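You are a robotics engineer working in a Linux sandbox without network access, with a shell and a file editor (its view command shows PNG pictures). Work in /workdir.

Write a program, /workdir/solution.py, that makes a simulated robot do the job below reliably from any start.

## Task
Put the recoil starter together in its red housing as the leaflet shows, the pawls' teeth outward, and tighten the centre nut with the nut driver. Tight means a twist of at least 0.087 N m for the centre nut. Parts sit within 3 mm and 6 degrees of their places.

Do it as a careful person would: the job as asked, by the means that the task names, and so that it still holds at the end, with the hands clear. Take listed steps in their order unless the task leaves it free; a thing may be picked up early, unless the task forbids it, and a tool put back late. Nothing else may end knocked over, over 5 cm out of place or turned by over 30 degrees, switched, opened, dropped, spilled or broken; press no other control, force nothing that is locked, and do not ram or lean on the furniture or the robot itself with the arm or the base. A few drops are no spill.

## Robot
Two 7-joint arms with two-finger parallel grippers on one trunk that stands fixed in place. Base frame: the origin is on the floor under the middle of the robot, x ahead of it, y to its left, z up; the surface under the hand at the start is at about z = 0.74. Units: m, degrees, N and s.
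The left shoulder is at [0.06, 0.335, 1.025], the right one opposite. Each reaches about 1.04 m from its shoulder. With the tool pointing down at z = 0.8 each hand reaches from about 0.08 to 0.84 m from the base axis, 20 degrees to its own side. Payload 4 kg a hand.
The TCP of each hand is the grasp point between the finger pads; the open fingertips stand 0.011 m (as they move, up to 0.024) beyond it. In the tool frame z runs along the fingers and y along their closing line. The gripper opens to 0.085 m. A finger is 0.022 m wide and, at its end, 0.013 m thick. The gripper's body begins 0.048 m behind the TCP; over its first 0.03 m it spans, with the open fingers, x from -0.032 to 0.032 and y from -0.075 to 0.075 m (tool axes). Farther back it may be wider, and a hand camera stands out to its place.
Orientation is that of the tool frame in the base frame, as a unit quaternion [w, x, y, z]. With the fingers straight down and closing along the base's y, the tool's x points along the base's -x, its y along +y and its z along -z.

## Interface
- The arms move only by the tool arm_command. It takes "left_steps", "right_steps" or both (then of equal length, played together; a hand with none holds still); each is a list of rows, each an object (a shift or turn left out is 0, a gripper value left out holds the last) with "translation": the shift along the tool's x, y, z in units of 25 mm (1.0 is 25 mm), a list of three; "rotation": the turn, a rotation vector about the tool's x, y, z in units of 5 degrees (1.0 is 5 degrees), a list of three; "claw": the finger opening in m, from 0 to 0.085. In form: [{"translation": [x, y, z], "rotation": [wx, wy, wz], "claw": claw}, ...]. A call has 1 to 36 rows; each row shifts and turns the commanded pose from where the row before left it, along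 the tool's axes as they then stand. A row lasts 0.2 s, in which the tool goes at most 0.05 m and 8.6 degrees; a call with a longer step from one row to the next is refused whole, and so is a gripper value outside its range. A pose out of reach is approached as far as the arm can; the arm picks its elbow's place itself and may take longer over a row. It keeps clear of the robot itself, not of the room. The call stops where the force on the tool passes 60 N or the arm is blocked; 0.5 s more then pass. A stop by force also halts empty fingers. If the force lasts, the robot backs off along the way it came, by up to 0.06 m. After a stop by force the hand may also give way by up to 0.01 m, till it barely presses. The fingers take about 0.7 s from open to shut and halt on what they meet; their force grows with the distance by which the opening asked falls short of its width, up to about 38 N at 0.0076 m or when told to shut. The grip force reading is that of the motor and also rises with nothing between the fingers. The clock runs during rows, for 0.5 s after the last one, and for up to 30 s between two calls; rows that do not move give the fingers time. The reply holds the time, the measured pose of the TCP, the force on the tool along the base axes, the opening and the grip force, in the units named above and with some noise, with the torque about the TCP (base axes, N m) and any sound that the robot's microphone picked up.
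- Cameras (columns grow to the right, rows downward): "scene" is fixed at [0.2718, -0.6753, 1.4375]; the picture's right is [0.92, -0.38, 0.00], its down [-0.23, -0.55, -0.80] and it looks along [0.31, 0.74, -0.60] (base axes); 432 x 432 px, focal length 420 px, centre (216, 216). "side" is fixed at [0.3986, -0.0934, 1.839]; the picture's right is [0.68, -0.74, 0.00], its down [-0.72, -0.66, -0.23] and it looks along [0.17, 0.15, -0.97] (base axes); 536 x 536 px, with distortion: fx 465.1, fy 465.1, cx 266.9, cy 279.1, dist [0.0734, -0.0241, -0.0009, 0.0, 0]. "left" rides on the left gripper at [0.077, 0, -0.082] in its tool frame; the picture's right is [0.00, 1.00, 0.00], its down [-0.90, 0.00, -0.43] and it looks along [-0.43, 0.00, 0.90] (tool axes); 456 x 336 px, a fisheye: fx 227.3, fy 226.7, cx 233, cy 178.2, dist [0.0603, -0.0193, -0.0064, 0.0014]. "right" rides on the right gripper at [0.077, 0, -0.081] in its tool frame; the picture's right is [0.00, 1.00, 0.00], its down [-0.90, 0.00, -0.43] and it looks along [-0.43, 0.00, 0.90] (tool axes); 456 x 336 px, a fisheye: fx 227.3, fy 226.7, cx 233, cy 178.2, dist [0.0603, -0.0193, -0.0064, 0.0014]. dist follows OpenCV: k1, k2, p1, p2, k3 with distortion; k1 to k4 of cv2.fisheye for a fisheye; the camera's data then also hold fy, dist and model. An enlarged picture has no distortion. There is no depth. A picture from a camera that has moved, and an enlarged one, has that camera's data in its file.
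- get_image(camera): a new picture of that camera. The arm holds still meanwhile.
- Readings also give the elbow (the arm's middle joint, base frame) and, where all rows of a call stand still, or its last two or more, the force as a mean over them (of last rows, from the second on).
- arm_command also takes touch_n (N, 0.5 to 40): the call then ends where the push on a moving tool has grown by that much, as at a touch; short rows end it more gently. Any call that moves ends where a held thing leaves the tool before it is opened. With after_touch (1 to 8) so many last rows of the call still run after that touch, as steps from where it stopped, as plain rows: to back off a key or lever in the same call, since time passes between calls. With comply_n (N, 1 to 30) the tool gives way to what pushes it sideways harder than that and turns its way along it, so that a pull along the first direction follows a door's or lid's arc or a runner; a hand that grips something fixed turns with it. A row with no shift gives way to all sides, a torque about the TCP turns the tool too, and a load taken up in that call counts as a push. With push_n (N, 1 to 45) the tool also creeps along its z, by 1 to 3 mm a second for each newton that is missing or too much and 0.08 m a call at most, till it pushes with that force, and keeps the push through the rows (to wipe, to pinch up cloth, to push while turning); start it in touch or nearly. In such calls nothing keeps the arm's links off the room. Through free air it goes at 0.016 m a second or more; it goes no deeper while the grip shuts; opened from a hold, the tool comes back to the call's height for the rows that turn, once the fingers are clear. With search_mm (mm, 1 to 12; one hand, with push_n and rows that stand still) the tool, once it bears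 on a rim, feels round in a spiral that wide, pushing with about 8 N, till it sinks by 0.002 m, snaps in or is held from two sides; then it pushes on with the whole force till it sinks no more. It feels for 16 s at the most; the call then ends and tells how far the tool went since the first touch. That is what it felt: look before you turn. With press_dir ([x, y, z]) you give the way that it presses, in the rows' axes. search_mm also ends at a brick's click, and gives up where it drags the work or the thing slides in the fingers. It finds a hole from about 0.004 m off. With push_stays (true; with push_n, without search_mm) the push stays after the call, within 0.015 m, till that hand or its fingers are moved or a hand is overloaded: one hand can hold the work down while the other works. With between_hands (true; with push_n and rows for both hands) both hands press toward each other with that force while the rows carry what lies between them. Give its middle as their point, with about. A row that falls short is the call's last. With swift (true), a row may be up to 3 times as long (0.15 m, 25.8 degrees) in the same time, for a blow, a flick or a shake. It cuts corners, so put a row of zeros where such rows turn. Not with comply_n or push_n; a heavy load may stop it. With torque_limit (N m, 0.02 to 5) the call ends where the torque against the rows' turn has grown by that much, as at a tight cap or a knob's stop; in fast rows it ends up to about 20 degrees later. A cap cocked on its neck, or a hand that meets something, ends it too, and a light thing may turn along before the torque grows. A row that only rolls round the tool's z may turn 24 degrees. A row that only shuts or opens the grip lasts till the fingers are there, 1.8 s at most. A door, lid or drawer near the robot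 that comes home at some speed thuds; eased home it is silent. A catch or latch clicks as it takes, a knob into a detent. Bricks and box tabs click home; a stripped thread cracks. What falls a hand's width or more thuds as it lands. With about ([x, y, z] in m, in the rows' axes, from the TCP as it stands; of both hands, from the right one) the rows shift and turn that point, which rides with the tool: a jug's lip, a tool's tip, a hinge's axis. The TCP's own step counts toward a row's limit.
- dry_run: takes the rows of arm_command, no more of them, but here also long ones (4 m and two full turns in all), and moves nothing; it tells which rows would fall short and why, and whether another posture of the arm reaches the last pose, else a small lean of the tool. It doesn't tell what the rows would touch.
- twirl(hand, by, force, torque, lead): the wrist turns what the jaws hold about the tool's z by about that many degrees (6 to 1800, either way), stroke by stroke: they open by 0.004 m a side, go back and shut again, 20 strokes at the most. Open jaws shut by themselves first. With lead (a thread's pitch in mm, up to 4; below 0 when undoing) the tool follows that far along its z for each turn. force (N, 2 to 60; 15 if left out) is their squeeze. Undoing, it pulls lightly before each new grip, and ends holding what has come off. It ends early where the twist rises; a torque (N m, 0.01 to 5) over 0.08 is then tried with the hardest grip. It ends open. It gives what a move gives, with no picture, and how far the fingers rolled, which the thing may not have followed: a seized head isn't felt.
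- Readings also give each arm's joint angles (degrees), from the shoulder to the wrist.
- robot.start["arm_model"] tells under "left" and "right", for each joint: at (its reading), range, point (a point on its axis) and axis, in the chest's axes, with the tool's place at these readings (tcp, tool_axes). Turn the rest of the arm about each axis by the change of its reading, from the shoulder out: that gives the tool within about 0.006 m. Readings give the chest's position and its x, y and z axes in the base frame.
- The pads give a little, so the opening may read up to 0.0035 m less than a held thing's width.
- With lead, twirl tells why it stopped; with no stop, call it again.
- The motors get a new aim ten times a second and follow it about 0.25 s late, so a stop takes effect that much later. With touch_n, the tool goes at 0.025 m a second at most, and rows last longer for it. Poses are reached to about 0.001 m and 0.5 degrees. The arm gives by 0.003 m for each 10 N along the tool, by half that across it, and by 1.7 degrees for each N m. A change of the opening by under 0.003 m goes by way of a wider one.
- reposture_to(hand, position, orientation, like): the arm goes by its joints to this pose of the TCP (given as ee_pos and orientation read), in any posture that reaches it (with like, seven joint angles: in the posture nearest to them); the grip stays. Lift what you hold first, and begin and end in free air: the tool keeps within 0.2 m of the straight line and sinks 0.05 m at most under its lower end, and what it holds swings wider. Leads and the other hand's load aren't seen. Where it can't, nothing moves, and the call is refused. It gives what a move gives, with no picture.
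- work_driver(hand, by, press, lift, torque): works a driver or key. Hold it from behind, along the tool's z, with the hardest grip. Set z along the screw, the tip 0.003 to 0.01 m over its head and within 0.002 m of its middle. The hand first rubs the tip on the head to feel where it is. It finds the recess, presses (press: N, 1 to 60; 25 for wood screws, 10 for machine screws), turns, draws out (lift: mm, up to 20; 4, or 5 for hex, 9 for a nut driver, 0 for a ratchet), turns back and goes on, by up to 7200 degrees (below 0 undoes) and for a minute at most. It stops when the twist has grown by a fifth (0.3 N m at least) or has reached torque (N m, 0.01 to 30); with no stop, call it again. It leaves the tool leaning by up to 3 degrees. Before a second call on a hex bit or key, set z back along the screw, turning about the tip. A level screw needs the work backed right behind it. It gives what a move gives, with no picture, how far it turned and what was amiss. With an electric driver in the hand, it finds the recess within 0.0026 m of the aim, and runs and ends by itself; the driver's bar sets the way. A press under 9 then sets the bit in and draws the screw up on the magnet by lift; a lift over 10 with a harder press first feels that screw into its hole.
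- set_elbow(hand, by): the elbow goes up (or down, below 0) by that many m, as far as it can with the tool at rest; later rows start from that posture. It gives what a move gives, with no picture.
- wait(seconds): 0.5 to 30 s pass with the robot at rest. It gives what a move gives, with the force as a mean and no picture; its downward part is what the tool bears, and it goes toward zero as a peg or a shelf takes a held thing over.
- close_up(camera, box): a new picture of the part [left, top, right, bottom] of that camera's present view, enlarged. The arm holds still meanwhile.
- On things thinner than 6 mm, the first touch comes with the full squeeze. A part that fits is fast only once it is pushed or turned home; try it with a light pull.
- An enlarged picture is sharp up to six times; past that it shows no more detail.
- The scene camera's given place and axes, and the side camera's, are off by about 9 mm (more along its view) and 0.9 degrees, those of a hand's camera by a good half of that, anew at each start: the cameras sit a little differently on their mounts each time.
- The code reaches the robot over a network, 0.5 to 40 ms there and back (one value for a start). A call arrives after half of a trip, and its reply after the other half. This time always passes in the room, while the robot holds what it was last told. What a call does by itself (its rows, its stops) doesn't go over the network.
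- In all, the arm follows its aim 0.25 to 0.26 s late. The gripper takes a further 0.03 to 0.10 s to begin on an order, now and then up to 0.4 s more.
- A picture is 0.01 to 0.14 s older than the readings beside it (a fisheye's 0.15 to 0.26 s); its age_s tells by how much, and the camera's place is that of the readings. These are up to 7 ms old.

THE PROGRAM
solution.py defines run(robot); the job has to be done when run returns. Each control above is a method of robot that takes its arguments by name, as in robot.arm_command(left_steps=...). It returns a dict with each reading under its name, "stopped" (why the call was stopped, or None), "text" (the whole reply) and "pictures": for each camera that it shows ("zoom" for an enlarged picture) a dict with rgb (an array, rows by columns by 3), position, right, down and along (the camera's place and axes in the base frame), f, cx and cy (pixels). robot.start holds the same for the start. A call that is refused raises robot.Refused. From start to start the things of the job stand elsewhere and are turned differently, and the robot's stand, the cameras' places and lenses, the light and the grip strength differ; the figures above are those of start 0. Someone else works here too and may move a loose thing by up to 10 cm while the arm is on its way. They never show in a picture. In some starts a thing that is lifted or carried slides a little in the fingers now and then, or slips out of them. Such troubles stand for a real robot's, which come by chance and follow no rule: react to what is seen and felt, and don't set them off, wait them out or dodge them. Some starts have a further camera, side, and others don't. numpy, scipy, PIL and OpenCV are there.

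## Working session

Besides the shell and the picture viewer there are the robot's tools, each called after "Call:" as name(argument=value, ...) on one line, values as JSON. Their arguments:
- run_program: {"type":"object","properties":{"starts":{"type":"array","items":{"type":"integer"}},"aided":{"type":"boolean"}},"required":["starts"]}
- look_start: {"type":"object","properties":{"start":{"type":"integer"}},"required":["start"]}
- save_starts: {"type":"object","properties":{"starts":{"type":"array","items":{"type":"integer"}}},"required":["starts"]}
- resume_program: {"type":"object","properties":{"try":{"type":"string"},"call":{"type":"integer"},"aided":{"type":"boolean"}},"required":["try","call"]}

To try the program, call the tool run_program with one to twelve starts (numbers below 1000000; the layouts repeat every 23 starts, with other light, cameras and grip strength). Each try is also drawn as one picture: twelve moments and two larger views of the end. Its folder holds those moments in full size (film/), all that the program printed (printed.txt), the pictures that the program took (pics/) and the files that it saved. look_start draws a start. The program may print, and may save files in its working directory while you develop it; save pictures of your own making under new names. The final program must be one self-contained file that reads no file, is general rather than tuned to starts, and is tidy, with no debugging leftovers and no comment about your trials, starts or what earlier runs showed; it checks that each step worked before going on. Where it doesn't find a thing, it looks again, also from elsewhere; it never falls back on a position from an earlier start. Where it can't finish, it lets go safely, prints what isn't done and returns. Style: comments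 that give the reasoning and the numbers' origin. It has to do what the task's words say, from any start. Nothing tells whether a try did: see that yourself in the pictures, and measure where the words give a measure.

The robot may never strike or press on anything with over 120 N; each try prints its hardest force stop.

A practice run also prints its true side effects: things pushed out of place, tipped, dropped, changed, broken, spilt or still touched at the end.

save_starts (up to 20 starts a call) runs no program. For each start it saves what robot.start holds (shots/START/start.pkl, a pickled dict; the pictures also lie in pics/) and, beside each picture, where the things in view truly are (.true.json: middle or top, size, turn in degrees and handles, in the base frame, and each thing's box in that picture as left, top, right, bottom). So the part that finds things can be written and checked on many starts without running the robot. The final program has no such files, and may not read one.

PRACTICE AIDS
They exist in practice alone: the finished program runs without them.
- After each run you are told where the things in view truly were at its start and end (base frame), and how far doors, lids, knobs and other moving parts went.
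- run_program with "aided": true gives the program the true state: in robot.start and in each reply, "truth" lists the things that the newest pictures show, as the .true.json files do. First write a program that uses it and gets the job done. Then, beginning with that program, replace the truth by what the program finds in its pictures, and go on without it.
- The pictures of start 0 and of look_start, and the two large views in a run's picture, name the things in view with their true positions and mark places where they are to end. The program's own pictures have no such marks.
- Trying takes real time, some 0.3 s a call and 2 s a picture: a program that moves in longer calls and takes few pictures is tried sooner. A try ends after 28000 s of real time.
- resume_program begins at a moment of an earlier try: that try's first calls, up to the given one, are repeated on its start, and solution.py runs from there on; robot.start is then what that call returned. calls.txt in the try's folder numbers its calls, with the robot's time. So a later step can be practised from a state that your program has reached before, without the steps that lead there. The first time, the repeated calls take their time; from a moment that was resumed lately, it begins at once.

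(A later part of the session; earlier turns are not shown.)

```bash
cd /workdir && ls && wc -l src/* dev/* && cat src/a_head.py src/b_shapes.py
```

```text
build.py
dev
mont.py
pics
runs
shots
solution.py
src
start0
v
  102 src/a_head.py
  223 src/b_shapes.py
  207 src/c_view.py
  218 src/d_hand.py
    2 dev/cal0.pkl
   58 dev/cal0.py
   35 dev/cal1.py
   54 dev/collect.py
   13 dev/m2.py
   15 dev/m3.py
   20 dev/m4.py
   58 dev/meas.py
   18 dev/mont.py
  748 dev/sol.py
   69 dev/x0.py
 1840 total
"""Assembles the recoil starter as its leaflet shows and tightens the centre nut.

1. Both hand cameras are calibrated on the housing's vent slots, which also places the housing.
2. The table is surveyed, and whatever lies in the housing is taken out.
3. In the leaflet's order each part is measured, stood upright if need be, picked up, measured again in
   the fingers, fitted by touch and then looked at in its seat.
4. The nut is started by hand. One hand passes the nut driver to the other, which tightens the nut, and
   the driver goes back the way it came.

Lengths are in metres and angles in degrees; poses are 4 x 4 matrices in the base frame. The sizes of the
parts and of the gripper were measured in calibrated close-ups.
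"""
import itertools
import math

import cv2
import numpy as np
from scipy.optimize import least_squares
from scipy.spatial.transform import Rotation

MM = 0.001
X, Y, Z = np.eye(3)
DOWN = np.diag([-1.0, 1.0, -1.0])     # fingers down, closing along y, camera on the robot's side


class Trouble(Exception):
    """A step has failed in a way that a fresh look and another try may mend."""


class GiveUp(Exception):
    """The job cannot be finished."""


# ---------------------------------------------------------------------------------------------- geometry

def unit(v):
    return v / (np.linalg.norm(v, axis=-1, keepdims=True) + 1e-12)


def turn(axis, degrees):
    return Rotation.from_rotvec(unit(np.asarray(axis, float)) * math.radians(degrees)).as_matrix()


def swing(a, b):
    """The shortest rotation that takes direction a to direction b."""
    axis = np.cross(a, b)
    if np.linalg.norm(axis) < 1e-9:
        axis = np.cross(a, X if abs(a[0]) < 0.9 else Y)
    return turn(axis, angle(a, b))


def angle(a, b):
    return math.degrees(math.atan2(np.linalg.norm(np.cross(a, b)), np.dot(a, b)))


def heading(v):
    return math.degrees(math.atan2(v[1], v[0]))


def wrap(degrees, period=360.0):
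    return (degrees + period / 2) % period - period / 2


def rotvec(R):
    return Rotation.from_matrix(R).as_rotvec(degrees=True)


def frame(R=np.eye(3), p=(0, 0, 0)):
    T = np.eye(4)
    T[:3, :3], T[:3, 3] = R, p
    return T


def level(p, yaw=0.0):
    return frame(turn(Z, yaw), p)


def inv(T):
    return frame(T[:3, :3].T, -T[:3, :3].T @ T[:3, 3])


def apply(T, points):
    return np.asarray(points) @ T[:3, :3].T + T[:3, 3]


def shifted(T, by):
    return frame(T[:3, :3], T[:3, 3] + by)


def turned(T, R, about):
    return frame(R @ T[:3, :3], about + R @ (T[:3, 3] - about))


def blend(A, B, s):
    R = Rotation.from_rotvec(s * rotvec(B[:3, :3] @ A[:3, :3].T), degrees=True).as_matrix()
    return frame(R @ A[:3, :3], A[:3, 3] + s * (B[:3, 3] - A[:3, 3]))


def flat_distance(a, b):
    return math.hypot(a[0] - b[0], a[1] - b[1])


# ------------------------------------------------------------------------------------------------ shapes
# Shapes are given in millimetres, with the origin under their middle and z up as assembled.

class Lathe:
    """A body of revolution about z, from (z, radius) pairs and the radius of its bore."""

    def __init__(self, profile, bore=0.0):
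        self.z, self.r = np.array(profile, float).T * MM
        self.bore = bore * MM

    def distance(self, P):
        rho, z = np.hypot(P[..., 0], P[..., 1]), P[..., 2]
        d = np.maximum(rho - np.interp(z, self.z, self.r), np.maximum(self.z[0] - z, z - self.z[-1]))
        return np.maximum(d, self.bore - rho) if self.bore else d

    def outline(self, eye, spacing):
        """Points and directions of the two lines along which a ray from the eye grazes the side."""
        n = max(2, round((self.z[-1] - self.z[0]) / spacing))
        z = self.z[0] + (np.arange(n) + 0.5) / n * (self.z[-1] - self.z[0])
        r = np.interp(z, self.z, self.r)
        slope = (np.interp(z + 0.1 * MM, self.z, self.r) - r) / (0.1 * MM)
        cosine = (r + slope * (eye[2] - z)) / (math.hypot(eye[0], eye[1]) + 1e-9)
        z, r, slope, cosine = (np.tile(v[np.abs(cosine) < 0.95], 2) for v in (z, r, slope, cosine))
        a = math.atan2(eye[1], eye[0]) + np.arccos(cosine) * np.repeat([1, -1], len(z) // 2)
        return (np.c_[r * np.cos(a), r * np.sin(a), z],
                unit(np.c_[slope * np.cos(a), slope * np.sin(a), np.ones(len(z))]))

    def skin(self):
        heights = np.linspace(self.z[0], self.z[-1], 2 + int((self.z[-1] - self.z[0]) / (4 * MM)))
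        rings = [(np.interp(z, self.z, self.r), z) for z in heights]
        if self.bore:
            rings.append((self.bore, self.z[-1]))
        return np.vstack([sample(ring(r / MM, z / MM), 3 * MM)[0] for r, z in rings])


class Prism:
    """An upright prism on a convex polygon whose corners run anticlockwise."""

    def __init__(self, polygon, bottom, top):
        self.polygon, self.bottom, self.top = np.array(polygon, float), bottom, top
        side = np.roll(self.polygon, -1, 0) - self.polygon
        self.normals = unit(np.c_[side[:, 1], -side[:, 0]])
        self.offsets = (self.normals * self.polygon).sum(1) * MM

    def distance(self, P):
        side = (P[..., :2] @ self.normals.T - self.offsets).max(-1)
        return np.maximum(side, np.maximum(self.bottom * MM - P[..., 2], P[..., 2] - self.top * MM))

    def edges(self):
        return ([loop(self.polygon, self.bottom), loop(self.polygon, self.top)]
                + [[(x, y, self.bottom), (x, y, self.top)] for x, y in self.polygon])

    def corners(self):
        return np.vstack([loop(self.polygon, self.bottom)[1:], loop(self.polygon, self.top)[1:]]) * MM

    def skin(self):
        return np.vstack([self.corners()] + [sample(edge, 3 * MM)[0] for edge in self.edges()])


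def rectangle(length, width, x=0.0, y=0.0, yaw=0.0):
    corners = np.array([(-1, -1), (1, -1), (1, 1), (-1, 1)]) * (length / 2, width / 2) + (x, y)
    return corners @ turn(Z, yaw)[:2, :2].T


def regular(radius, sides):
    a = np.arange(sides) * 2 * math.pi / sides
    return radius * np.c_[np.cos(a), np.sin(a)]


def loop(polygon, z):
    return np.array([(x, y, z) for x, y in [*polygon, polygon[0]]], float)


def ring(radius, z):
    return loop(regular(radius, 72), z)


def sample(line, spacing):
    """Evenly spaced points on a polyline, and its direction at each."""
    line = np.array(line, float) * MM
    step = np.diff(line, axis=0)
    ends = np.r_[0, np.cumsum(np.linalg.norm(step, axis=1))]
    n = max(round(ends[-1] / spacing), 12 if len(line) > 12 else 1)
    s = (np.arange(n) + 0.5) / n * ends[-1]
    i = np.searchsorted(ends, s) - 1
    return line[i] + unit(step[i]) * (s - ends[i])[:, None], unit(step[i])


class Shape:
    """A rigid body: solids for hiding and collisions, and the edges that show in a picture."""

    def __init__(self, name, solids, edges, spacing):
        self.name, self.solids, self.spacing = name, solids, spacing * MM
        self.points, self.directions = map(np.vstack, zip(*(sample(e, self.spacing) for e in edges)))
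        self.skin = np.vstack([solid.skin() for solid in solids])
        self.middle = (self.skin.min(0) + self.skin.max(0)) / 2
        self.radius = np.linalg.norm(self.skin - self.middle, axis=1).max()
        self.height = self.skin[:, 2].max()

    def distance(self, P):
        """Roughly the distance of points from the body, negative inside it."""
        return np.min([solid.distance(P) for solid in self.solids], axis=0)

    def hides(self, P, eye, steps):
        """Whether the body stands between points and the eye, all in its own frame."""
        path = P[:, None] + unit(eye - P)[:, None] * steps[:, None]
        return (self.distance(path) < -0.1 * MM).any(1)

    def seen(self, T, eye, blockers=()):
        """The edge points and their directions that an eye sees with the body at T."""
        own_eye = apply(inv(T), eye)
        parts = [(self.points, self.directions)]
        parts += [s.outline(own_eye, self.spacing) for s in self.solids if isinstance(s, Lathe)]
        P, D = map(np.vstack, zip(*parts))
        keep = ~self.hides(P, own_eye, np.geomspace(0.4 * MM, 2 * self.radius, 14))
        P, D = apply(T, P[keep]), D[keep] @ T[:3, :3].T
        for shape, pose in blockers:
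            keep = ~shape.hides(apply(inv(pose), P), apply(inv(pose), eye), np.arange(2, 90, 2) * MM)
            P, D = P[keep], D[keep]
        return P, D

    def centre(self, T):
        return apply(T, self.middle)

    def lowest(self, T):
        return apply(T, self.skin)[:, 2].min()

    def resting(self, R, point, floor):
        """The pose with rotation R that has its middle over a point and stands on a floor."""
        T = frame(R, np.asarray(point) - R @ self.middle)
        return shifted(T, Z * (floor - self.lowest(T)))


def tube(name, radius, bore, height, spacing, rings=()):
    circles = [(radius, 0), (radius, height), (bore, 0), (bore, height), *rings]
    return Shape(name, [Lathe([(0, radius), (height, radius)], bore)], [ring(*c) for c in circles], spacing)


CASSETTE = tube('spring cassette', 29, 7.7, 12, 3, rings=[(27, 12), (10, 12)])
BLUE_WASHER = tube('blue washer', 17, 7.7, 5, 2)
STEEL_WASHER = tube('steel washer', 11, 3.3, 2, 1.5)
SPRING = tube('friction spring', 10.3, 8, 12, 1.5)
PLATE = Shape('guide plate', [Lathe([(0, 34), (2, 34)], 3.4), Lathe([(2, 14), (12, 14)], 3.4)],
              [ring(34, 0), ring(34, 2), ring(14, 2), ring(14, 12), ring(3.4, 12)], 3)

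NUT_BODY = Prism(regular(5.7, 6), 0, 4.8)       # M6: 10 mm across the flats, corners on x
NUT = Shape('centre nut', [NUT_BODY], NUT_BODY.edges() + [ring(3.1, 0), ring(3.1, 4.8)], 0.9)

POCKET_X, POCKET_FLOOR = 26.5, 22               # the pockets lie on the reel's x axis
REEL_BLOCK = Prism(rectangle(79, 47), 18, 30)
REEL = Shape('rope reel', [Lathe([(0, 69.5), (18, 69.5)], 7.6), REEL_BLOCK],
             [ring(69.5, 0), ring(69.5, 18), ring(7.6, 30), *REEL_BLOCK.edges(),
              loop(rectangle(11.2, 25, POCKET_X), 30), loop(rectangle(11.2, 25, -POCKET_X), 30)], 3)

# The pawl is a bar along y, rounded at -y. Its tooth points along x and is flush with the bar's top.
PAWL_BAR = Prism([(5, 12), (-5, 12), (-5, -9), (-4.1, -11.1), (-2, -12), (2, -12), (4.1, -11.1), (5, -9)], 0, 15)
PAWL_TOOTH = Prism([(4, 12), (4, -2.4), (5, -2.4), (15, 12)], 8, 15)
PAWL = Shape('pawl', [PAWL_BAR, PAWL_TOOTH],
             [loop(PAWL_BAR.polygon, 0), loop([*PAWL_BAR.polygon[1:], (5, -2.4), (15, 12)], 15),
              [(5, 12, 0), (5, 12, 8), (15, 12, 8), (5, -2.4, 8)], [(15, 12, 8), (15, 12, 15)],
              [(-5, 12, 0), (-5, 12, 15)]], 1.5)

# The driver's origin is the mouth of its socket; z runs to the end of the handle.
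DRIVER = Shape('nut driver', [Lathe([(0, 7.6), (22, 7.6), (27.5, 3.8), (125, 3.8)]),
                              Lathe([(125, 9), (127, 13), (132, 14.5), (146, 14), (160, 16.3), (175, 17.7),
                                     (215, 17.7), (222, 17), (227, 14), (230, 8)])],
               [ring(7.6, 0)], 2.5)

# Heights on the housing count from the table top, and one ear points along -x.
FLOOR, POST_TOP, STUD_TOP = 15, 72, 96
SLOT_RADIUS, SLOT_HEIGHT = 56 * MM, 15.3 * MM   # 18 dark slots, the first at 10 degrees
BOARD = Prism(rectangle(199, 229), 0, 12)
EARS = [Prism(rectangle(17, 18, 90, 0, a), 12, 42) for a in (60, 180, 300)]
HOUSING = Shape('housing', [BOARD, *EARS, Lathe([(12, 82), (FLOOR, 82)]), Lathe([(FLOOR, 82), (42, 82)], 79.5),
                            Lathe([(FLOOR, 7), (70, 7), (POST_TOP, 5.4)]), Lathe([(POST_TOP, 3), (STUD_TOP, 3)])],
                [loop(BOARD.polygon, 12)] + [loop(ear.polygon, 42) for ear in EARS], 4)

# The holder is a board with two ribs along y, on which the washers lie, and a peg.
HOLDER_BOARD = Prism(rectangle(200, 180), 0, 16)
HOLDER_RIBS = [Prism(rectangle(8, 36, -60, 50), 16, 24), Prism(rectangle(8, 36, 0, 50), 16, 24),
               Prism(regular(6, 8) + (60, 50), 16, 24)]
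HOLDER = Shape('holder', [HOLDER_BOARD, *HOLDER_RIBS], [loop(HOLDER_BOARD.polygon, 16)], 6)

# The leaflet is an A3 sheet that rises along x from its lower edge, which is the y axis.
LEAFLET_SLOPE = 60
LEAFLET_SHEET = Prism(rectangle(297, 420, 148.5), -150, 0)
LEAFLET = Shape('leaflet', [LEAFLET_SHEET], [loop(LEAFLET_SHEET.polygon, 0)], 10)


def tip_length(opening):
    """How far the fingertips stand beyond the TCP; they swing on an arc as they open."""
    return float(np.interp(opening, [0, 0.022, 0.034, 0.045, 0.058, 0.07, 0.085],
                           [0.0241, 0.024, 0.023, 0.0217, 0.0191, 0.0161, 0.0108]))


def gripper_boxes(opening):
    """The gripper as boxes in the tool frame: rows of x0, x1, y0, y1, z0, z1."""
    y, tip = opening / 2 / MM, tip_length(opening) / MM
    finger = [(-11, 11, y, y + 7.5, tip - 5, tip), (-11, 11, y, y + 13.5, tip - 42, tip - 5),
              (-19, 19, y, y + 33, tip - 62, tip - 42), (-20, 20, y, 76, -95, tip - 58)]
    mirrored = [(x0, x1, -y1, -y0, z0, z1) for x0, x1, y0, y1, z0, z1 in finger]
    body = [(-32, 32, -45, 45, -100, -48), (-46, 46, -46, 46, -330, -100), (-63, -38, -18, 18, -122, -83),
            (40, 100, -17, 17, -125, -81), (40, 82, -52, 52, -172, -140)]
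    return np.array(finger + mirrored + body) * MM


class Fingers:
    """The two fingers at some opening, as something that hides edges from the hand's camera."""

    def __init__(self, opening):
        self.boxes = gripper_boxes(opening)[[0, 1, 2, 4, 5, 6]] + np.tile([-0.7 * MM, 0.7 * MM], 3)

    def distance(self, P):
        return box_distance(P, self.boxes)

    hides = Shape.hides


def box_distance(P, boxes):
    beyond = np.maximum(boxes[:, 0::2] - P[..., None, :], P[..., None, :] - boxes[:, 1::2])
    return (np.linalg.norm(np.maximum(beyond, 0), axis=-1) + np.minimum(beyond.max(-1), 0)).min(-1)
```

```bash
cd /workdir && cat src/c_view.py src/d_hand.py
```

```text
# ------------------------------------------------------------------------------------------------ vision

class View:
    """A picture with its lens and the camera's pose (x right, y down, z along the view)."""

    def __init__(self, picture, pose, blockers=()):
        self.rgb = np.asarray(picture['rgb'])[..., :3]
        self.focal = np.array([picture['f'], picture.get('fy', picture['f'])], float)
        self.principal = np.array([picture['cx'], picture['cy']], float)
        self.fisheye = picture['dist'] if picture.get('model') == 'fisheye' else None
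        self.pose, self.eye, self.blockers = pose, pose[:3, 3], list(blockers)
        self.fields = {}

    def _bend(self, theta):
        return theta * (1 + sum(k * theta ** (2 * i + 2) for i, k in enumerate(self.fisheye)))

    def project(self, P):
        v = (np.asarray(P) - self.eye) @ self.pose[:3, :3]
        if self.fisheye is None:
            return self.principal + self.focal * v[..., :2] / np.maximum(v[..., 2:], 1e-3)
        rho = np.linalg.norm(v[..., :2], axis=-1, keepdims=True) + 1e-12
        return self.principal + self.focal * v[..., :2] / rho * self._bend(np.arctan2(rho, v[..., 2:]))

    def ray(self, uv):
        v = (np.asarray(uv, float) - self.principal) / self.focal
        if self.fisheye is not None:
            rho = np.linalg.norm(v, axis=-1, keepdims=True) + 1e-12
            theta = np.linspace(0, 1.4, 200)
            v = v / rho * np.tan(np.interp(rho, self._bend(theta), theta))
        return unit(np.concatenate([v, np.ones_like(v[..., :1])], -1) @ self.pose[:3, :3].T)

    def on_level(self, uv, z):
        ray = self.ray(uv)
        return self.eye + ray * (z - self.eye[2]) / np.minimum(ray[..., 2:], -0.05)

    def inside(self, uv, margin=2):
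        return ((uv >= margin) & (uv < np.array(self.rgb.shape[1::-1]) - 1 - margin)).all(-1)

    def scale(self, point):
        """Pixels per metre at a point."""
        return self.focal[0] / max(np.dot(point - self.eye, self.pose[:3, 2]), 0.02)

    def plan(self, centre, half, pixel):
        """The picture as it falls on the level square round a point, and each pixel's place there."""
        g = np.arange(-half, half, pixel)
        P = np.dstack([*np.meshgrid(centre[0] + g, centre[1] + g), np.full((len(g), len(g)), centre[2])])
        return lookup(self.rgb, self.project(P)), P

    def tones(self, blur):
        """The smoothed picture on a logarithmic scale, on which an edge's step hardly depends on the light."""
        return cv2.GaussianBlur(np.log(self.rgb.astype(np.float32) + 25), (0, 0), blur)

    def field(self, blur):
        """Edge directions as doubled-angle vectors: about 1 long on a clear edge and 0 on a plain surface."""
        blur = round(max(blur, 0.8) * 4) / 4
        if blur not in self.fields:
            tones = self.tones(0.8 * blur)
            gx, gy = (cv2.Sobel(tones, cv2.CV_32F, i, 1 - i, scale=blur / 8) for i in (1, 0))
            xx, xy, yy = (cv2.GaussianBlur((a * b).mean(2), (0, 0), 0.6 * blur)
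                          for a, b in ((gx, gx), (gx, gy), (gy, gy)))
            self.fields[blur] = np.dstack([xx - yy, 2 * xy]) / (xx + yy + FAINT_EDGE ** 2)[..., None]
        return self.fields[blur]

    def edges(self, shape, T, blockers=()):
        """A shape's visible edge points, with their pixels and their normals in the picture."""
        P, D = shape.seen(T, self.eye, [*self.blockers, *blockers])
        uv = self.project(P)
        along = self.project(P + 0.1 * MM * D) - uv
        return P, uv, unit(np.c_[along[:, 1], -along[:, 0]])


FAINT_EDGE = 0.02       # the table's brush marks and the cameras' grain stay below this step per blur radius


def lookup(image, uv):
    uv = np.asarray(uv, np.float32)
    return cv2.remap(image, uv[..., 0], uv[..., 1], cv2.INTER_LINEAR)


def doubled(normals):
    return np.c_[normals[:, 0] ** 2 - normals[:, 1] ** 2, 2 * normals[:, 0] * normals[:, 1]]


def agreement(shape, T, views, blockers=(), tolerance=0.3 * MM):
    """How well the pictures' edges follow a shape's: 0 for chance, 1 for a clear edge all along."""
    scores = []
    for view in views:
        _, uv, normals = view.edges(shape, T, blockers)
        keep = view.inside(uv)
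        if keep.sum() < 8:
            scores.append(0.0)
            continue
        field = view.field(tolerance * view.scale(shape.centre(T)))
        scores.append((lookup(field, uv[None, keep])[0] * doubled(normals[keep])).sum(1).mean())
    return float(np.mean(scores))


def search(shape, poses, view, reach, tolerance, blockers=()):
    """Slides each pose's edges over the picture, up to reach to either side.

    Returns the local best matches as (score, pose), best first."""
    centre = shape.centre(poses[0])
    scale = view.scale(centre)
    field = view.field(tolerance * scale)
    stride = max(1, int(0.8 * tolerance * scale))
    n = int(reach * scale / stride)
    pad = n * stride + int(2 * shape.radius * scale) + 2
    field = np.pad(field.transpose(2, 0, 1), ((0, 0), (pad, pad), (pad, pad)))
    maps = np.zeros((len(poses), 2 * n + 1, 2 * n + 1), np.float32)
    for T, total in zip(poses, maps):
        _, uv, normals = view.edges(shape, T, blockers)
        for (u, v), (a, b) in zip(np.round(uv).astype(int) + pad - n * stride, doubled(normals).tolist()):
            window = field[:, max(v, 0):v + 2 * n * stride + 1:stride, max(u, 0):u + 2 * n * stride + 1:stride]
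            if window.shape[1:] == total.shape:
                total += a * window[0] + b * window[1]
        total /= max(len(uv), 20)
    best = maps.max(0)
    peaks = np.argwhere((best >= cv2.dilate(best, np.ones((9, 9), np.uint8))) & (best > 0.12))
    found = []
    for i, j in sorted(peaks, key=lambda peak: -best[tuple(peak)])[:6]:
        T = poses[maps[:, i, j].argmax()]
        point = shape.centre(T)
        there = view.on_level(view.project(point) + stride * np.array([j - n, i - n]), point[2])
        found.append((float(best[i, j]), shifted(T, there - point)))
    return found


def fit(shape, T, views, slack, reach=1.5 * MM, blockers=(), axes=np.eye(3)):
    """Refines a pose until the shape's edges lie on the pictures' edges.

    slack tells how far the pose may be off along (metres) and about (degrees) each of the axes."""
    stiffness = 1 / np.r_[slack[:3], np.radians(slack[3:])] ** 2
    moved = np.zeros(6)
    tones = [view.tones(max(0.8, 0.15 * MM * view.scale(shape.centre(T)))) for view in views]
    for width in np.geomspace(reach, 0.35 * MM, 7):
        centre = shape.centre(T)
        rows, misses, weights = [], [], []
        for view, image in zip(views, tones):
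            P, uv, normals = view.edges(shape, T, blockers)
            keep = view.inside(uv, 4)
            if keep.sum() < 4:
                continue
            P, uv, normals = P[keep], uv[keep], normals[keep]
            span = max(width * view.scale(centre), 1.5)
            offsets = np.arange(-round(4 * span) - 2, round(4 * span) + 3) / 2
            across = uv[:, None] + offsets[:, None] * normals[:, None]
            sideways = 1.5 * normals[:, None, ::-1] * (1, -1)
            profile = sum(lookup(image, across + k * sideways) for k in (-1, 0, 1)) / 3
            step = np.linalg.norm(profile[:, 4:] - profile[:, :-4], axis=2)
            offsets = offsets[2:-2]
            # Of the steps along each normal, the clear and near one is taken.
            crest = (step >= np.roll(step, 1, 1)) & (step >= np.roll(step, -1, 1))
            merit = crest * step / (step + 0.15) * np.exp(-0.5 * (offsets / span) ** 2)
            pick = merit[:, 1:-1].argmax(1) + 1
            left, top, right = (step[np.arange(len(P)), pick + k] for k in (-1, 0, 1))
            found = offsets[pick] + np.clip(0.25 * (right - left) / np.maximum(2 * top - left - right, 1e-6), -.25, .25)
            slope = np.stack([((view.project(P + MM * a) - uv) * normals).sum(1) / MM for a in np.eye(3)], 1)
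            size = np.linalg.norm(slope, axis=1)
            rows.append(np.c_[slope @ axes, np.cross(P - centre, slope) @ axes] / size[:, None])
            misses.append(found / size)
            weights.append(merit.any(1) * top / (top + 0.08))
        if not rows:
            break
        J, miss, weight = np.vstack(rows), np.concatenate(misses), np.concatenate(weights)
        change = np.zeros(6)
        for _ in range(4):      # an edge is taken to be good to 0.5 mm, as neighbouring points err together
            w = weight / (1 + ((miss - J @ change) / (0.6 * width)) ** 2) / (0.5 * MM) ** 2
            change = np.linalg.solve((J.T * w) @ J + np.diag(stiffness), (J.T * w) @ miss - stiffness * moved)
        moved += change
        T = shifted(turned(T, Rotation.from_rotvec(axes @ change[3:]).as_matrix(), centre), axes @ change[:3])
    return T


def triangulate(views, pixels):
    A, b = np.zeros((3, 3)), np.zeros(3)
    for view, uv in zip(views, pixels):
        ray = view.ray(uv)
        across = np.eye(3) - np.outer(ray, ray)
        A, b = A + across, b + across @ view.eye
    return np.linalg.lstsq(A, b, rcond=None)[0]


def channels(rgb):
    return cv2.split(cv2.GaussianBlur(rgb.astype(np.float32), (0, 0), 0.8))


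def is_red(rgb):
    r, g, b = channels(rgb)
    return (r - g > 0.28 * r + 4) & (b > g - 0.07 * r)


def is_orange(rgb):
    r, g, b = channels(rgb)
    return (r - g > 0.27 * r + 3) & (g - b > 0.1 * r + 2) & (r - b > 0.55 * r)


def blobs(mask):
    """The connected patches of a mask, largest first."""
    count, labels, stats, _ = cv2.connectedComponentsWithStats(mask.astype(np.uint8), connectivity=4)
    order = sorted(range(1, count), key=lambda i: -stats[i, cv2.CC_STAT_AREA])
    return [labels == i for i in order[:40] if stats[i, cv2.CC_STAT_AREA] > 8]


def pixels(mask):
    return np.argwhere(mask)[:, ::-1].astype(float)


# ------------------------------------------------------------------------------------------------- hands

WRIST_TO_TCP = 0.31
UPPER_ARM, FOREARM = 0.421, 0.314
ARM_REACH = 0.727       # shoulder to wrist, leaving the elbow bent by some 17 degrees
# A hand's roll counts from where its camera faces the shoulder and grows as the camera swings inward.
# The last joint ends near 0 and 350, so all work keeps to this range and never crosses its ends.
ROLL_RANGE = (10, 300)
ROW_SHIFT, ROW_TURN = 0.04, 8.0
STILL_ROWS = 3          # a picture matches the readings only once the arm has stood for this long


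class Link:
    """The robot and its latest readings."""

    def __init__(self, robot):
        self.robot, self.readings = robot, robot.start

    def call(self, control, **arguments):
        try:
            reply = getattr(self.robot, control)(**arguments)
        except self.robot.Refused as refusal:
            raise Trouble(f'{control} was refused: {refusal}') from None
        if 'left_ee_pos' in reply:
            self.readings = reply
        return reply


def camera_axes(picture):
    u, _, v = np.linalg.svd(np.array([picture['right'], picture['down'], picture['along']], float).T)
    return u @ v


class Hand:
    def __init__(self, link, side):
        start = link.readings
        self.link, self.side, self.sign = link, side, 1 if side == 'left' else -1
        self.shoulder = np.array(start['chest position']) + start['arm_model'][side]['point'][1]
        self.aim = self.pose                    # the commanded pose, from which the rows count
        self.lens = start['pictures'][side]
        axes = camera_axes(self.lens)
        self.camera_turn = self.aim[:3, :3].T @ axes
        # The camera's true pose, relative to the TCP and the reported camera axes. Calibration corrects it.
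        self.mount = frame(p=axes.T @ (self.lens['position'] - self.aim[:3, 3]))

    @property
    def pose(self):
        w, x, y, z = self.link.readings[self.side + '_orientation']
        return frame(Rotation.from_quat([x, y, z, w]).as_matrix(), self.link.readings[self.side + '_ee_pos'])

    @property
    def opening(self):
        return self.link.readings[self.side + '_grip_width']

    @property
    def force(self):
        readings = self.link.readings
        return np.array(readings.get(self.side + '_mean force', readings[self.side + '_contact_force']))

    # ---- what the arm can do

    def outward(self, point):
        return unit((point - self.shoulder) * (1, 1, 0))

    def bearing(self, T):
        return heading(T[:3, 3] - WRIST_TO_TCP * T[:3, 2] - self.shoulder)

    def roll(self, T):
        upright = swing(T[:3, 2], -Z) @ T[:3, :3]
        return (self.sign * (heading(-upright[:, 0]) - self.bearing(T)) + 45) % 360 - 45

    def orientation(self, point, roll, lean=0.0):
        """The tool's axes for working at a point, with the fingers leaning away from the shoulder."""
        out = self.outward(point)
        return turn(np.cross(out, Z), lean) @ turn(Z, heading(out) + self.sign * roll) @ DOWN

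    def reaches(self, T):
        arm = T[:3, 3] - WRIST_TO_TCP * T[:3, 2] - self.shoulder
        length = np.linalg.norm(arm)
        if not 0.3 < length < ARM_REACH or not ROLL_RANGE[0] <= self.roll(T) <= ROLL_RANGE[1]:
            return False
        dip = math.acos((FOREARM ** 2 + length ** 2 - UPPER_ARM ** 2) / (2 * FOREARM * length))
        forearm = turn(np.cross(Z, arm), 0.6 * math.degrees(dip)) @ arm      # the elbow is up and somewhat out
        return angle(forearm, T[:3, 2]) < 108       # the wrist bends by 117 degrees at most

    # ---- moving

    def path(self, start, end, shift=ROW_SHIFT, turn_by=ROW_TURN):
        """Poses from start to end that roll the way round which the last joint allows."""
        yaws = [self.bearing(T) + self.sign * self.roll(T) for T in (start, end)]
        leans = [frame(swing(-Z, T[:3, 2]), T[:3, 3]) for T in (start, end)]
        turning = abs(yaws[1] - yaws[0]) + np.linalg.norm(rotvec(leans[0][:3, :3].T @ leans[1][:3, :3]))
        n = max(1, math.ceil(np.linalg.norm(end[:3, 3] - start[:3, 3]) / shift), math.ceil(turning / turn_by))
        return [blend(*leans, s) @ frame(turn(Z, yaws[0] + s * (yaws[1] - yaws[0])) @ DOWN)
                for s in np.arange(1, n + 1) / n]

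    def rows(self, waypoints, shift=ROW_SHIFT, turn_by=ROW_TURN):
        poses = [self.aim]
        for waypoint in waypoints:
            poses += self.path(poses[-1], waypoint, shift, turn_by)
        steps = [inv(a) @ b for a, b in zip(poses, poses[1:])]
        return [{'translation': (step[:3, 3] / 0.025).tolist(), 'rotation': (rotvec(step[:3, :3]) / 5).tolist()}
                for step in steps]

    def can_move(self, *waypoints):
        rows = self.rows(waypoints, shift=0.2, turn_by=40)
        return 'fall short' not in self.link.call('dry_run', **{self.side + '_steps': rows})['text']

    def command(self, rows, **options):
        return self.link.call('arm_command', **{self.side + '_steps': rows}, **options)

    def move(self, *waypoints, opening=None, still=0, shift=ROW_SHIFT, touch=None):
        """Goes through the waypoints. With touch (N) it tells whether a touch ended the move early."""
        rows = self.rows(waypoints, shift) + [{} for _ in range(still)]
        if opening is not None:
            rows[0]['claw'] = float(np.clip(opening, 0, 0.085))
        for i in range(0, len(rows), 36):
            stopped = self.command(rows[i:i + 36], **({'touch_n': touch} if touch else {}))['stopped']
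            if stopped:
                self.aim = self.pose
                if touch and 'as much as was asked' in stopped:
                    return True
                raise Trouble(f'the {self.side} hand {stopped}')
        if np.linalg.norm(self.pose[:3, 3] - waypoints[-1][:3, 3]) > 8 * MM:
            self.aim = self.pose
            raise Trouble(f'the {self.side} hand fell short')
        # The readings scatter by 0.5 mm round the commanded pose; a part of the difference is real drift.
        self.aim = blend(waypoints[-1], self.pose, 0.3)
        return False

    def set_opening(self, opening):
        self.command([{'claw': float(np.clip(opening, 0, 0.085))}])

    # ---- looking

    def camera(self, T):
        return frame(T[:3, :3] @ self.camera_turn, T[:3, 3]) @ self.mount

    def viewpoint(self, point, distance, roll, aside=0.0, slant=18.0, lean=0):
        """A pose that shows a point slant degrees off the tool's axis, where the fingers don't cover it."""
        eye = self.camera(np.eye(4))[:3, 3]
        sight = unit(np.array([-math.tan(math.radians(slant)), math.tan(math.radians(aside)), 1]))
        for leaning, rolled in itertools.product(range(lean, 50, 3), (roll, roll + 10, roll + 20)):
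            R = self.orientation(point, rolled, leaning)
            T = frame(R, point - R @ (eye + distance * sight))
            if self.reaches(T):
                return T
        return None

    def look(self, point=None, radius=None):
        """A picture from the hand's camera: all of it, or enlarged to some radius round a point."""
        if point is None:
            picture = self.link.call('get_image', camera=self.side)['pictures'][self.side]
        else:
            wide = View(self.lens, self.camera(self.pose))
            size = np.array(wide.rgb.shape[1::-1])
            half = wide.focal[0] * math.atan(radius / np.linalg.norm(point - wide.eye))
            half = float(np.clip(half, size[0] / 12, size[1] / 2))      # sharp up to six times
            middle = np.clip(wide.project(point), half, size - half)
            box = [round(v) for v in (*(middle - half), *(middle + half))]
            picture = self.link.call('close_up', camera=self.side, box=box)['pictures']['zoom']
        reported = frame(camera_axes(picture), self.pose[:3, 3])
        view = View(picture, reported @ self.mount, [(Fingers(self.opening), self.pose)])
        view.reported = reported
        return view


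def slot_pixels(view, middle):
    """Where a view shows the middles of the housing's slots, their angles round the post, and its foot."""
    image, places = view.plan(middle, 0.1, 0.4 * MM)
    r, g, _ = channels(image)
    around = cv2.morphologyEx(r - g, cv2.MORPH_CLOSE, np.ones((23, 23), np.uint8))
    centres = []
    for blob in blobs((r - g < 0.5 * around) & (around > 12)):
        width, length = np.sqrt(12 * np.abs(np.linalg.eigvalsh(np.cov(places[blob][:, :2].T))))
        if 3.5 * MM < width < 7 * MM and 25 * MM < length < 31 * MM:        # a whole slot is 5 x 28 mm
            centres.append(places[blob].mean(0))
    if len(centres) < 9:
        return None
    centres = np.array(centres)
    circle = least_squares(lambda c: np.linalg.norm(centres[:, :2] - c[:2], axis=1) - c[2],
                           [*middle[:2], SLOT_RADIUS], loss='soft_l1', f_scale=MM, x_scale=MM)
    centres = centres[np.abs(circle.fun) < 1.5 * MM]
    if len(centres) < 9 or abs(circle.x[2] - SLOT_RADIUS) > 6 * MM:
        return None
    spokes = centres[:, :2] - circle.x[:2]
    return view.project(centres), np.arctan2(spokes[:, 1], spokes[:, 0]), np.r_[circle.x[:2], middle[2]]


def calibrate(sightings):
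    """Fits the hands' camera mounts and the slot circle to (hand, view, pixels, angles, foot) sightings.

    Returns the circle's middle, the heading of one slot, and the typical miss in pixels."""
    hands = list(dict.fromkeys(hand for hand, *_ in sightings))
    phase = np.angle(np.exp(18j * np.concatenate([s[3] for s in sightings])).mean()) / 18
    pitch = math.radians(20)

    def mount(hand, x):
        change = x[4 + 6 * hands.index(hand):][:6]
        return hand.mount @ frame(Rotation.from_rotvec(change[3:]).as_matrix(), change[:3])

    def misses(x):
        result = []
        for hand, view, uv, angles, _ in sightings:
            a = np.round((angles - phase) / pitch) * pitch + x[3]
            view.pose = view.reported @ mount(hand, x)
            view.eye = view.pose[:3, 3]
            result.append(view.project(x[:3] + SLOT_RADIUS * np.c_[np.cos(a), np.sin(a), 0 * a]) - uv)
        return np.concatenate(result).ravel()

    start = np.r_[np.mean([s[4] for s in sightings], axis=0), phase, np.zeros(6 * len(hands))]
    best = least_squares(misses, start, loss='soft_l1', f_scale=0.3, x_scale=MM).x
    miss = np.median(np.abs(misses(best)))
    for hand in hands:
        hand.mount = mount(hand, best)
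    return best[:3], math.degrees(best[3]), miss
```

```bash
cd /workdir && cat dev/collect.py build.py dev/m4.py mont.py; ls runs; ls runs/007_start4
```

```text
import pickle
def run(robot):
    link = Link(robot)
    L, R = Hand(link, 'left'), Hand(link, 'right')
    def park(h):
        p = np.array([0.42, h.sign * 0.5, 1.05]); h.move(frame(h.orientation(p, 40), p), opening=0.085)
    def pack(v, **k):
        return dict(rgb=v.rgb, f=v.focal[0], fy=v.focal[1], cx=v.principal[0], cy=v.principal[1], dist=v.fisheye, model=None if v.fisheye is None else 'fisheye', pose=v.pose, reported=v.reported, tool=v.blockers[0][1], **k)
    park(L)
    R.move(R.viewpoint(np.array([0.55, 0.05, 0.74]), 0.4, 40), still=3)
    v = R.look()
    b = blobs(cv2.morphologyEx(is_red(v.rgb).astype(np.uint8), cv2.MORPH_CLOSE, np.ones((5, 5), np.uint8)))[0]
    H = v.on_level(pixels(b), 0.765).mean(0); H[2] = 0.755
    print('red', H)
    S = []
    for h in (R, L):
        if h is L: park(R)
        for roll, lean, d in ((20, 0, 0.26), (110, 25, 0.25), (200, 0, 0.25), (110, 0, 0.30)):
            T = h.viewpoint(H, d, roll, lean=lean, slant=20)
            h.move(T, still=3)
            v = h.look(H, 0.085)
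            s = slot_pixels(v, H)
            print(h.side, roll, round(angle(T[:3, 2], -Z)), s and len(s[0]), link.readings[h.side + '_joint angles'])
            if s: S.append((h, v, *s)); H = s[2]
    H, ph, miss = calibrate(S)
    print('CAL', np.round(H, 4), ph, miss)
    table = H[2] - SLOT_HEIGHT
    sc = [agreement(HOUSING, level([H[0], H[1], table], ph - 10 + 20 * k), [s[1] for s in S], tolerance=0.8 * MM) for k in range(18)]
    yaw = wrap(ph - 10 + 20 * np.argmax(sc)); print(np.round(sc, 2), yaw)
    out = dict(H=H, yaw=yaw, table=table, cal=[pack(s[1], side=s[0].side, uv=s[2], angles=s[3]) for s in S], survey=[], close=[], mounts={h.side: (h.mount, h.camera_turn) for h in (L, R)})
    truth = {}
    def note():
        for t in link.readings.get('truth', []): truth[(t['name'], tuple(t['centre']))] = t
    for h, ys in ((L, (0.17, 0.35, 0.53)), (R, (-0.01, -0.19, -0.37))):
        if h is R: park(L)
        for y in ys:
            P = np.array([H[0] + 0.04, y, table])
            h.move(h.viewpoint(P, 0.40, 90 - h.sign * heading(h.outward(P)), slant=10), still=3)
            for dx in (-0.175, 0, 0.175):
                v = h.look(P + dx * X, 0.105); out['survey'].append(pack(v, tile=P + dx * X, side=h.side))
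            for t in link.robot.get_image(camera=h.side).get('truth', []): truth[(t['name'], tuple(t['centre']))] = t
    for t in robot.start['truth']: truth[(t['name'], tuple(t['centre']))] = t
    out['truth'] = list(truth.values())
    cur = R
    for t in sorted(truth.values(), key=lambda t: t['centre'][1]):
        if 'holder' in t['name']: continue
        P = np.array(t['centre']); h = L if P[1] > 0.05 else R
        if h is not cur: park(cur); cur = h
        for aside in (-14, 14):
            T = h.viewpoint(P, 0.24, 15, aside)
            try: h.move(T, still=3)
            except Trouble as e: print(t['name'], e); continue
            out['close'].append(pack(h.look(P, max(t['size']) / 2 + 0.015), name=t['name'], centre=P, side=h.side))
    pickle.dump(out, open('data.pkl', 'wb'))
import glob, sys
extra = sys.argv[1:]
src = ''.join(open(f).read() for f in sorted(glob.glob('/workdir/src/*.py')))
open('/workdir/dev/sol.py', 'w').write(src.rstrip() + '\n')
open('/workdir/solution.py', 'w').write(src.rstrip() + '\n' + ''.join('\n\n' + open(f).read() for f in extra))
import meas, pickle, time
from sol import *
from mont import montage
np.set_printoptions(suppress=True,linewidth=150,precision=2)
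def mk(d):
    o,A=meas.pose(d,meas.C[d['cam']]); return View(d,frame(A,o))
L=[mk(d) for d in meas.L]; M=[mk(d) for d in pickle.load(open('../runs/006_start0/log.pkl','rb'))]
def draw(v,shape,T,blockers=(),im=None):
    im=v.rgb[...,::-1].copy() if im is None else im
    P,uv,n=v.edges(shape,T,blockers)
    for p in uv: cv2.circle(im,tuple(np.round(p*16).astype(int)),12,(0,255,0),-1,cv2.LINE_AA,4)
    return im
if __name__=='__main__':
  ims=[]
  S=[5*MM]*3+[5,5,10]
  for shape,T,V in ((PAWL,shifted(level([.548,-.09,.74],-138),-5*MM*turn(Z,-138)[:,0]),L[10:13]),(NUT,level([.7696,-.1267,.74],-126+30),L[25:28]),(SPRING,level([.722,-.149,.74]),L[22:25]),(REEL,level([.549,.326,.74],129),L[42:45]),
     (CASSETTE,level([.785,.214,.74]),L[40:42]),(DRIVER,frame(swing(Z,unit(-turn(Z,-102)[:,0]+0.05*Z)),np.array([.726,.018,.7476])+.114*turn(Z,-102)[:,0]),M[0:6])):
    t=time.time(); T=fit(shape,T,V,S,2*MM); T=fit(shape,T,V,S); print(shape.name,T[:3,3]*1000,rotvec(T[:3,:3]),agreement(shape,T,V),time.time()-t)
    ims+=[draw(v,shape,T) for v in V[:2]]
  montage(ims,4,'../v/a.png',400)
import sys, cv2, numpy as np
def montage(ims, cols, out, size=None):
    if size: ims=[cv2.resize(i,(size,int(size*i.shape[0]/i.shape[1])),interpolation=cv2.INTER_CUBIC) for i in ims]
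    h=max(i.shape[0] for i in ims); w=max(i.shape[1] for i in ims)
    rows=(len(ims)+cols-1)//cols
    M=np.zeros((rows*h,cols*w,3),np.uint8)
    for k,i in enumerate(ims):
        if i.ndim==2: i=np.dstack([i]*3)
        M[(k//cols)*h:(k//cols)*h+i.shape[0],(k%cols)*w:(k%cols)*w+i.shape[1]]=i
    cv2.imwrite(out,M)
if __name__=='__main__':
    out=sys.argv[1]; cols=int(sys.argv[2]); size=int(sys.argv[3])
    ims=[]
    for f in sys.argv[4:]:
        i=cv2.imread(f)
        cv2.putText(i,'/'.join(f.split('/')[-3:]).replace('pics/','').replace('.png',''),(3,14),cv2.FONT_HERSHEY_SIMPLEX,0.45,(0,255,255),1)
        ims.append(i)
    montage(ims,cols,out,size or None)
002_start0
003_start0
004_start0
005_start0
006_start0
007_start4
007_start8
calls.txt
data.pkl
film
film.png
pics
printed.txt
solution.py
```

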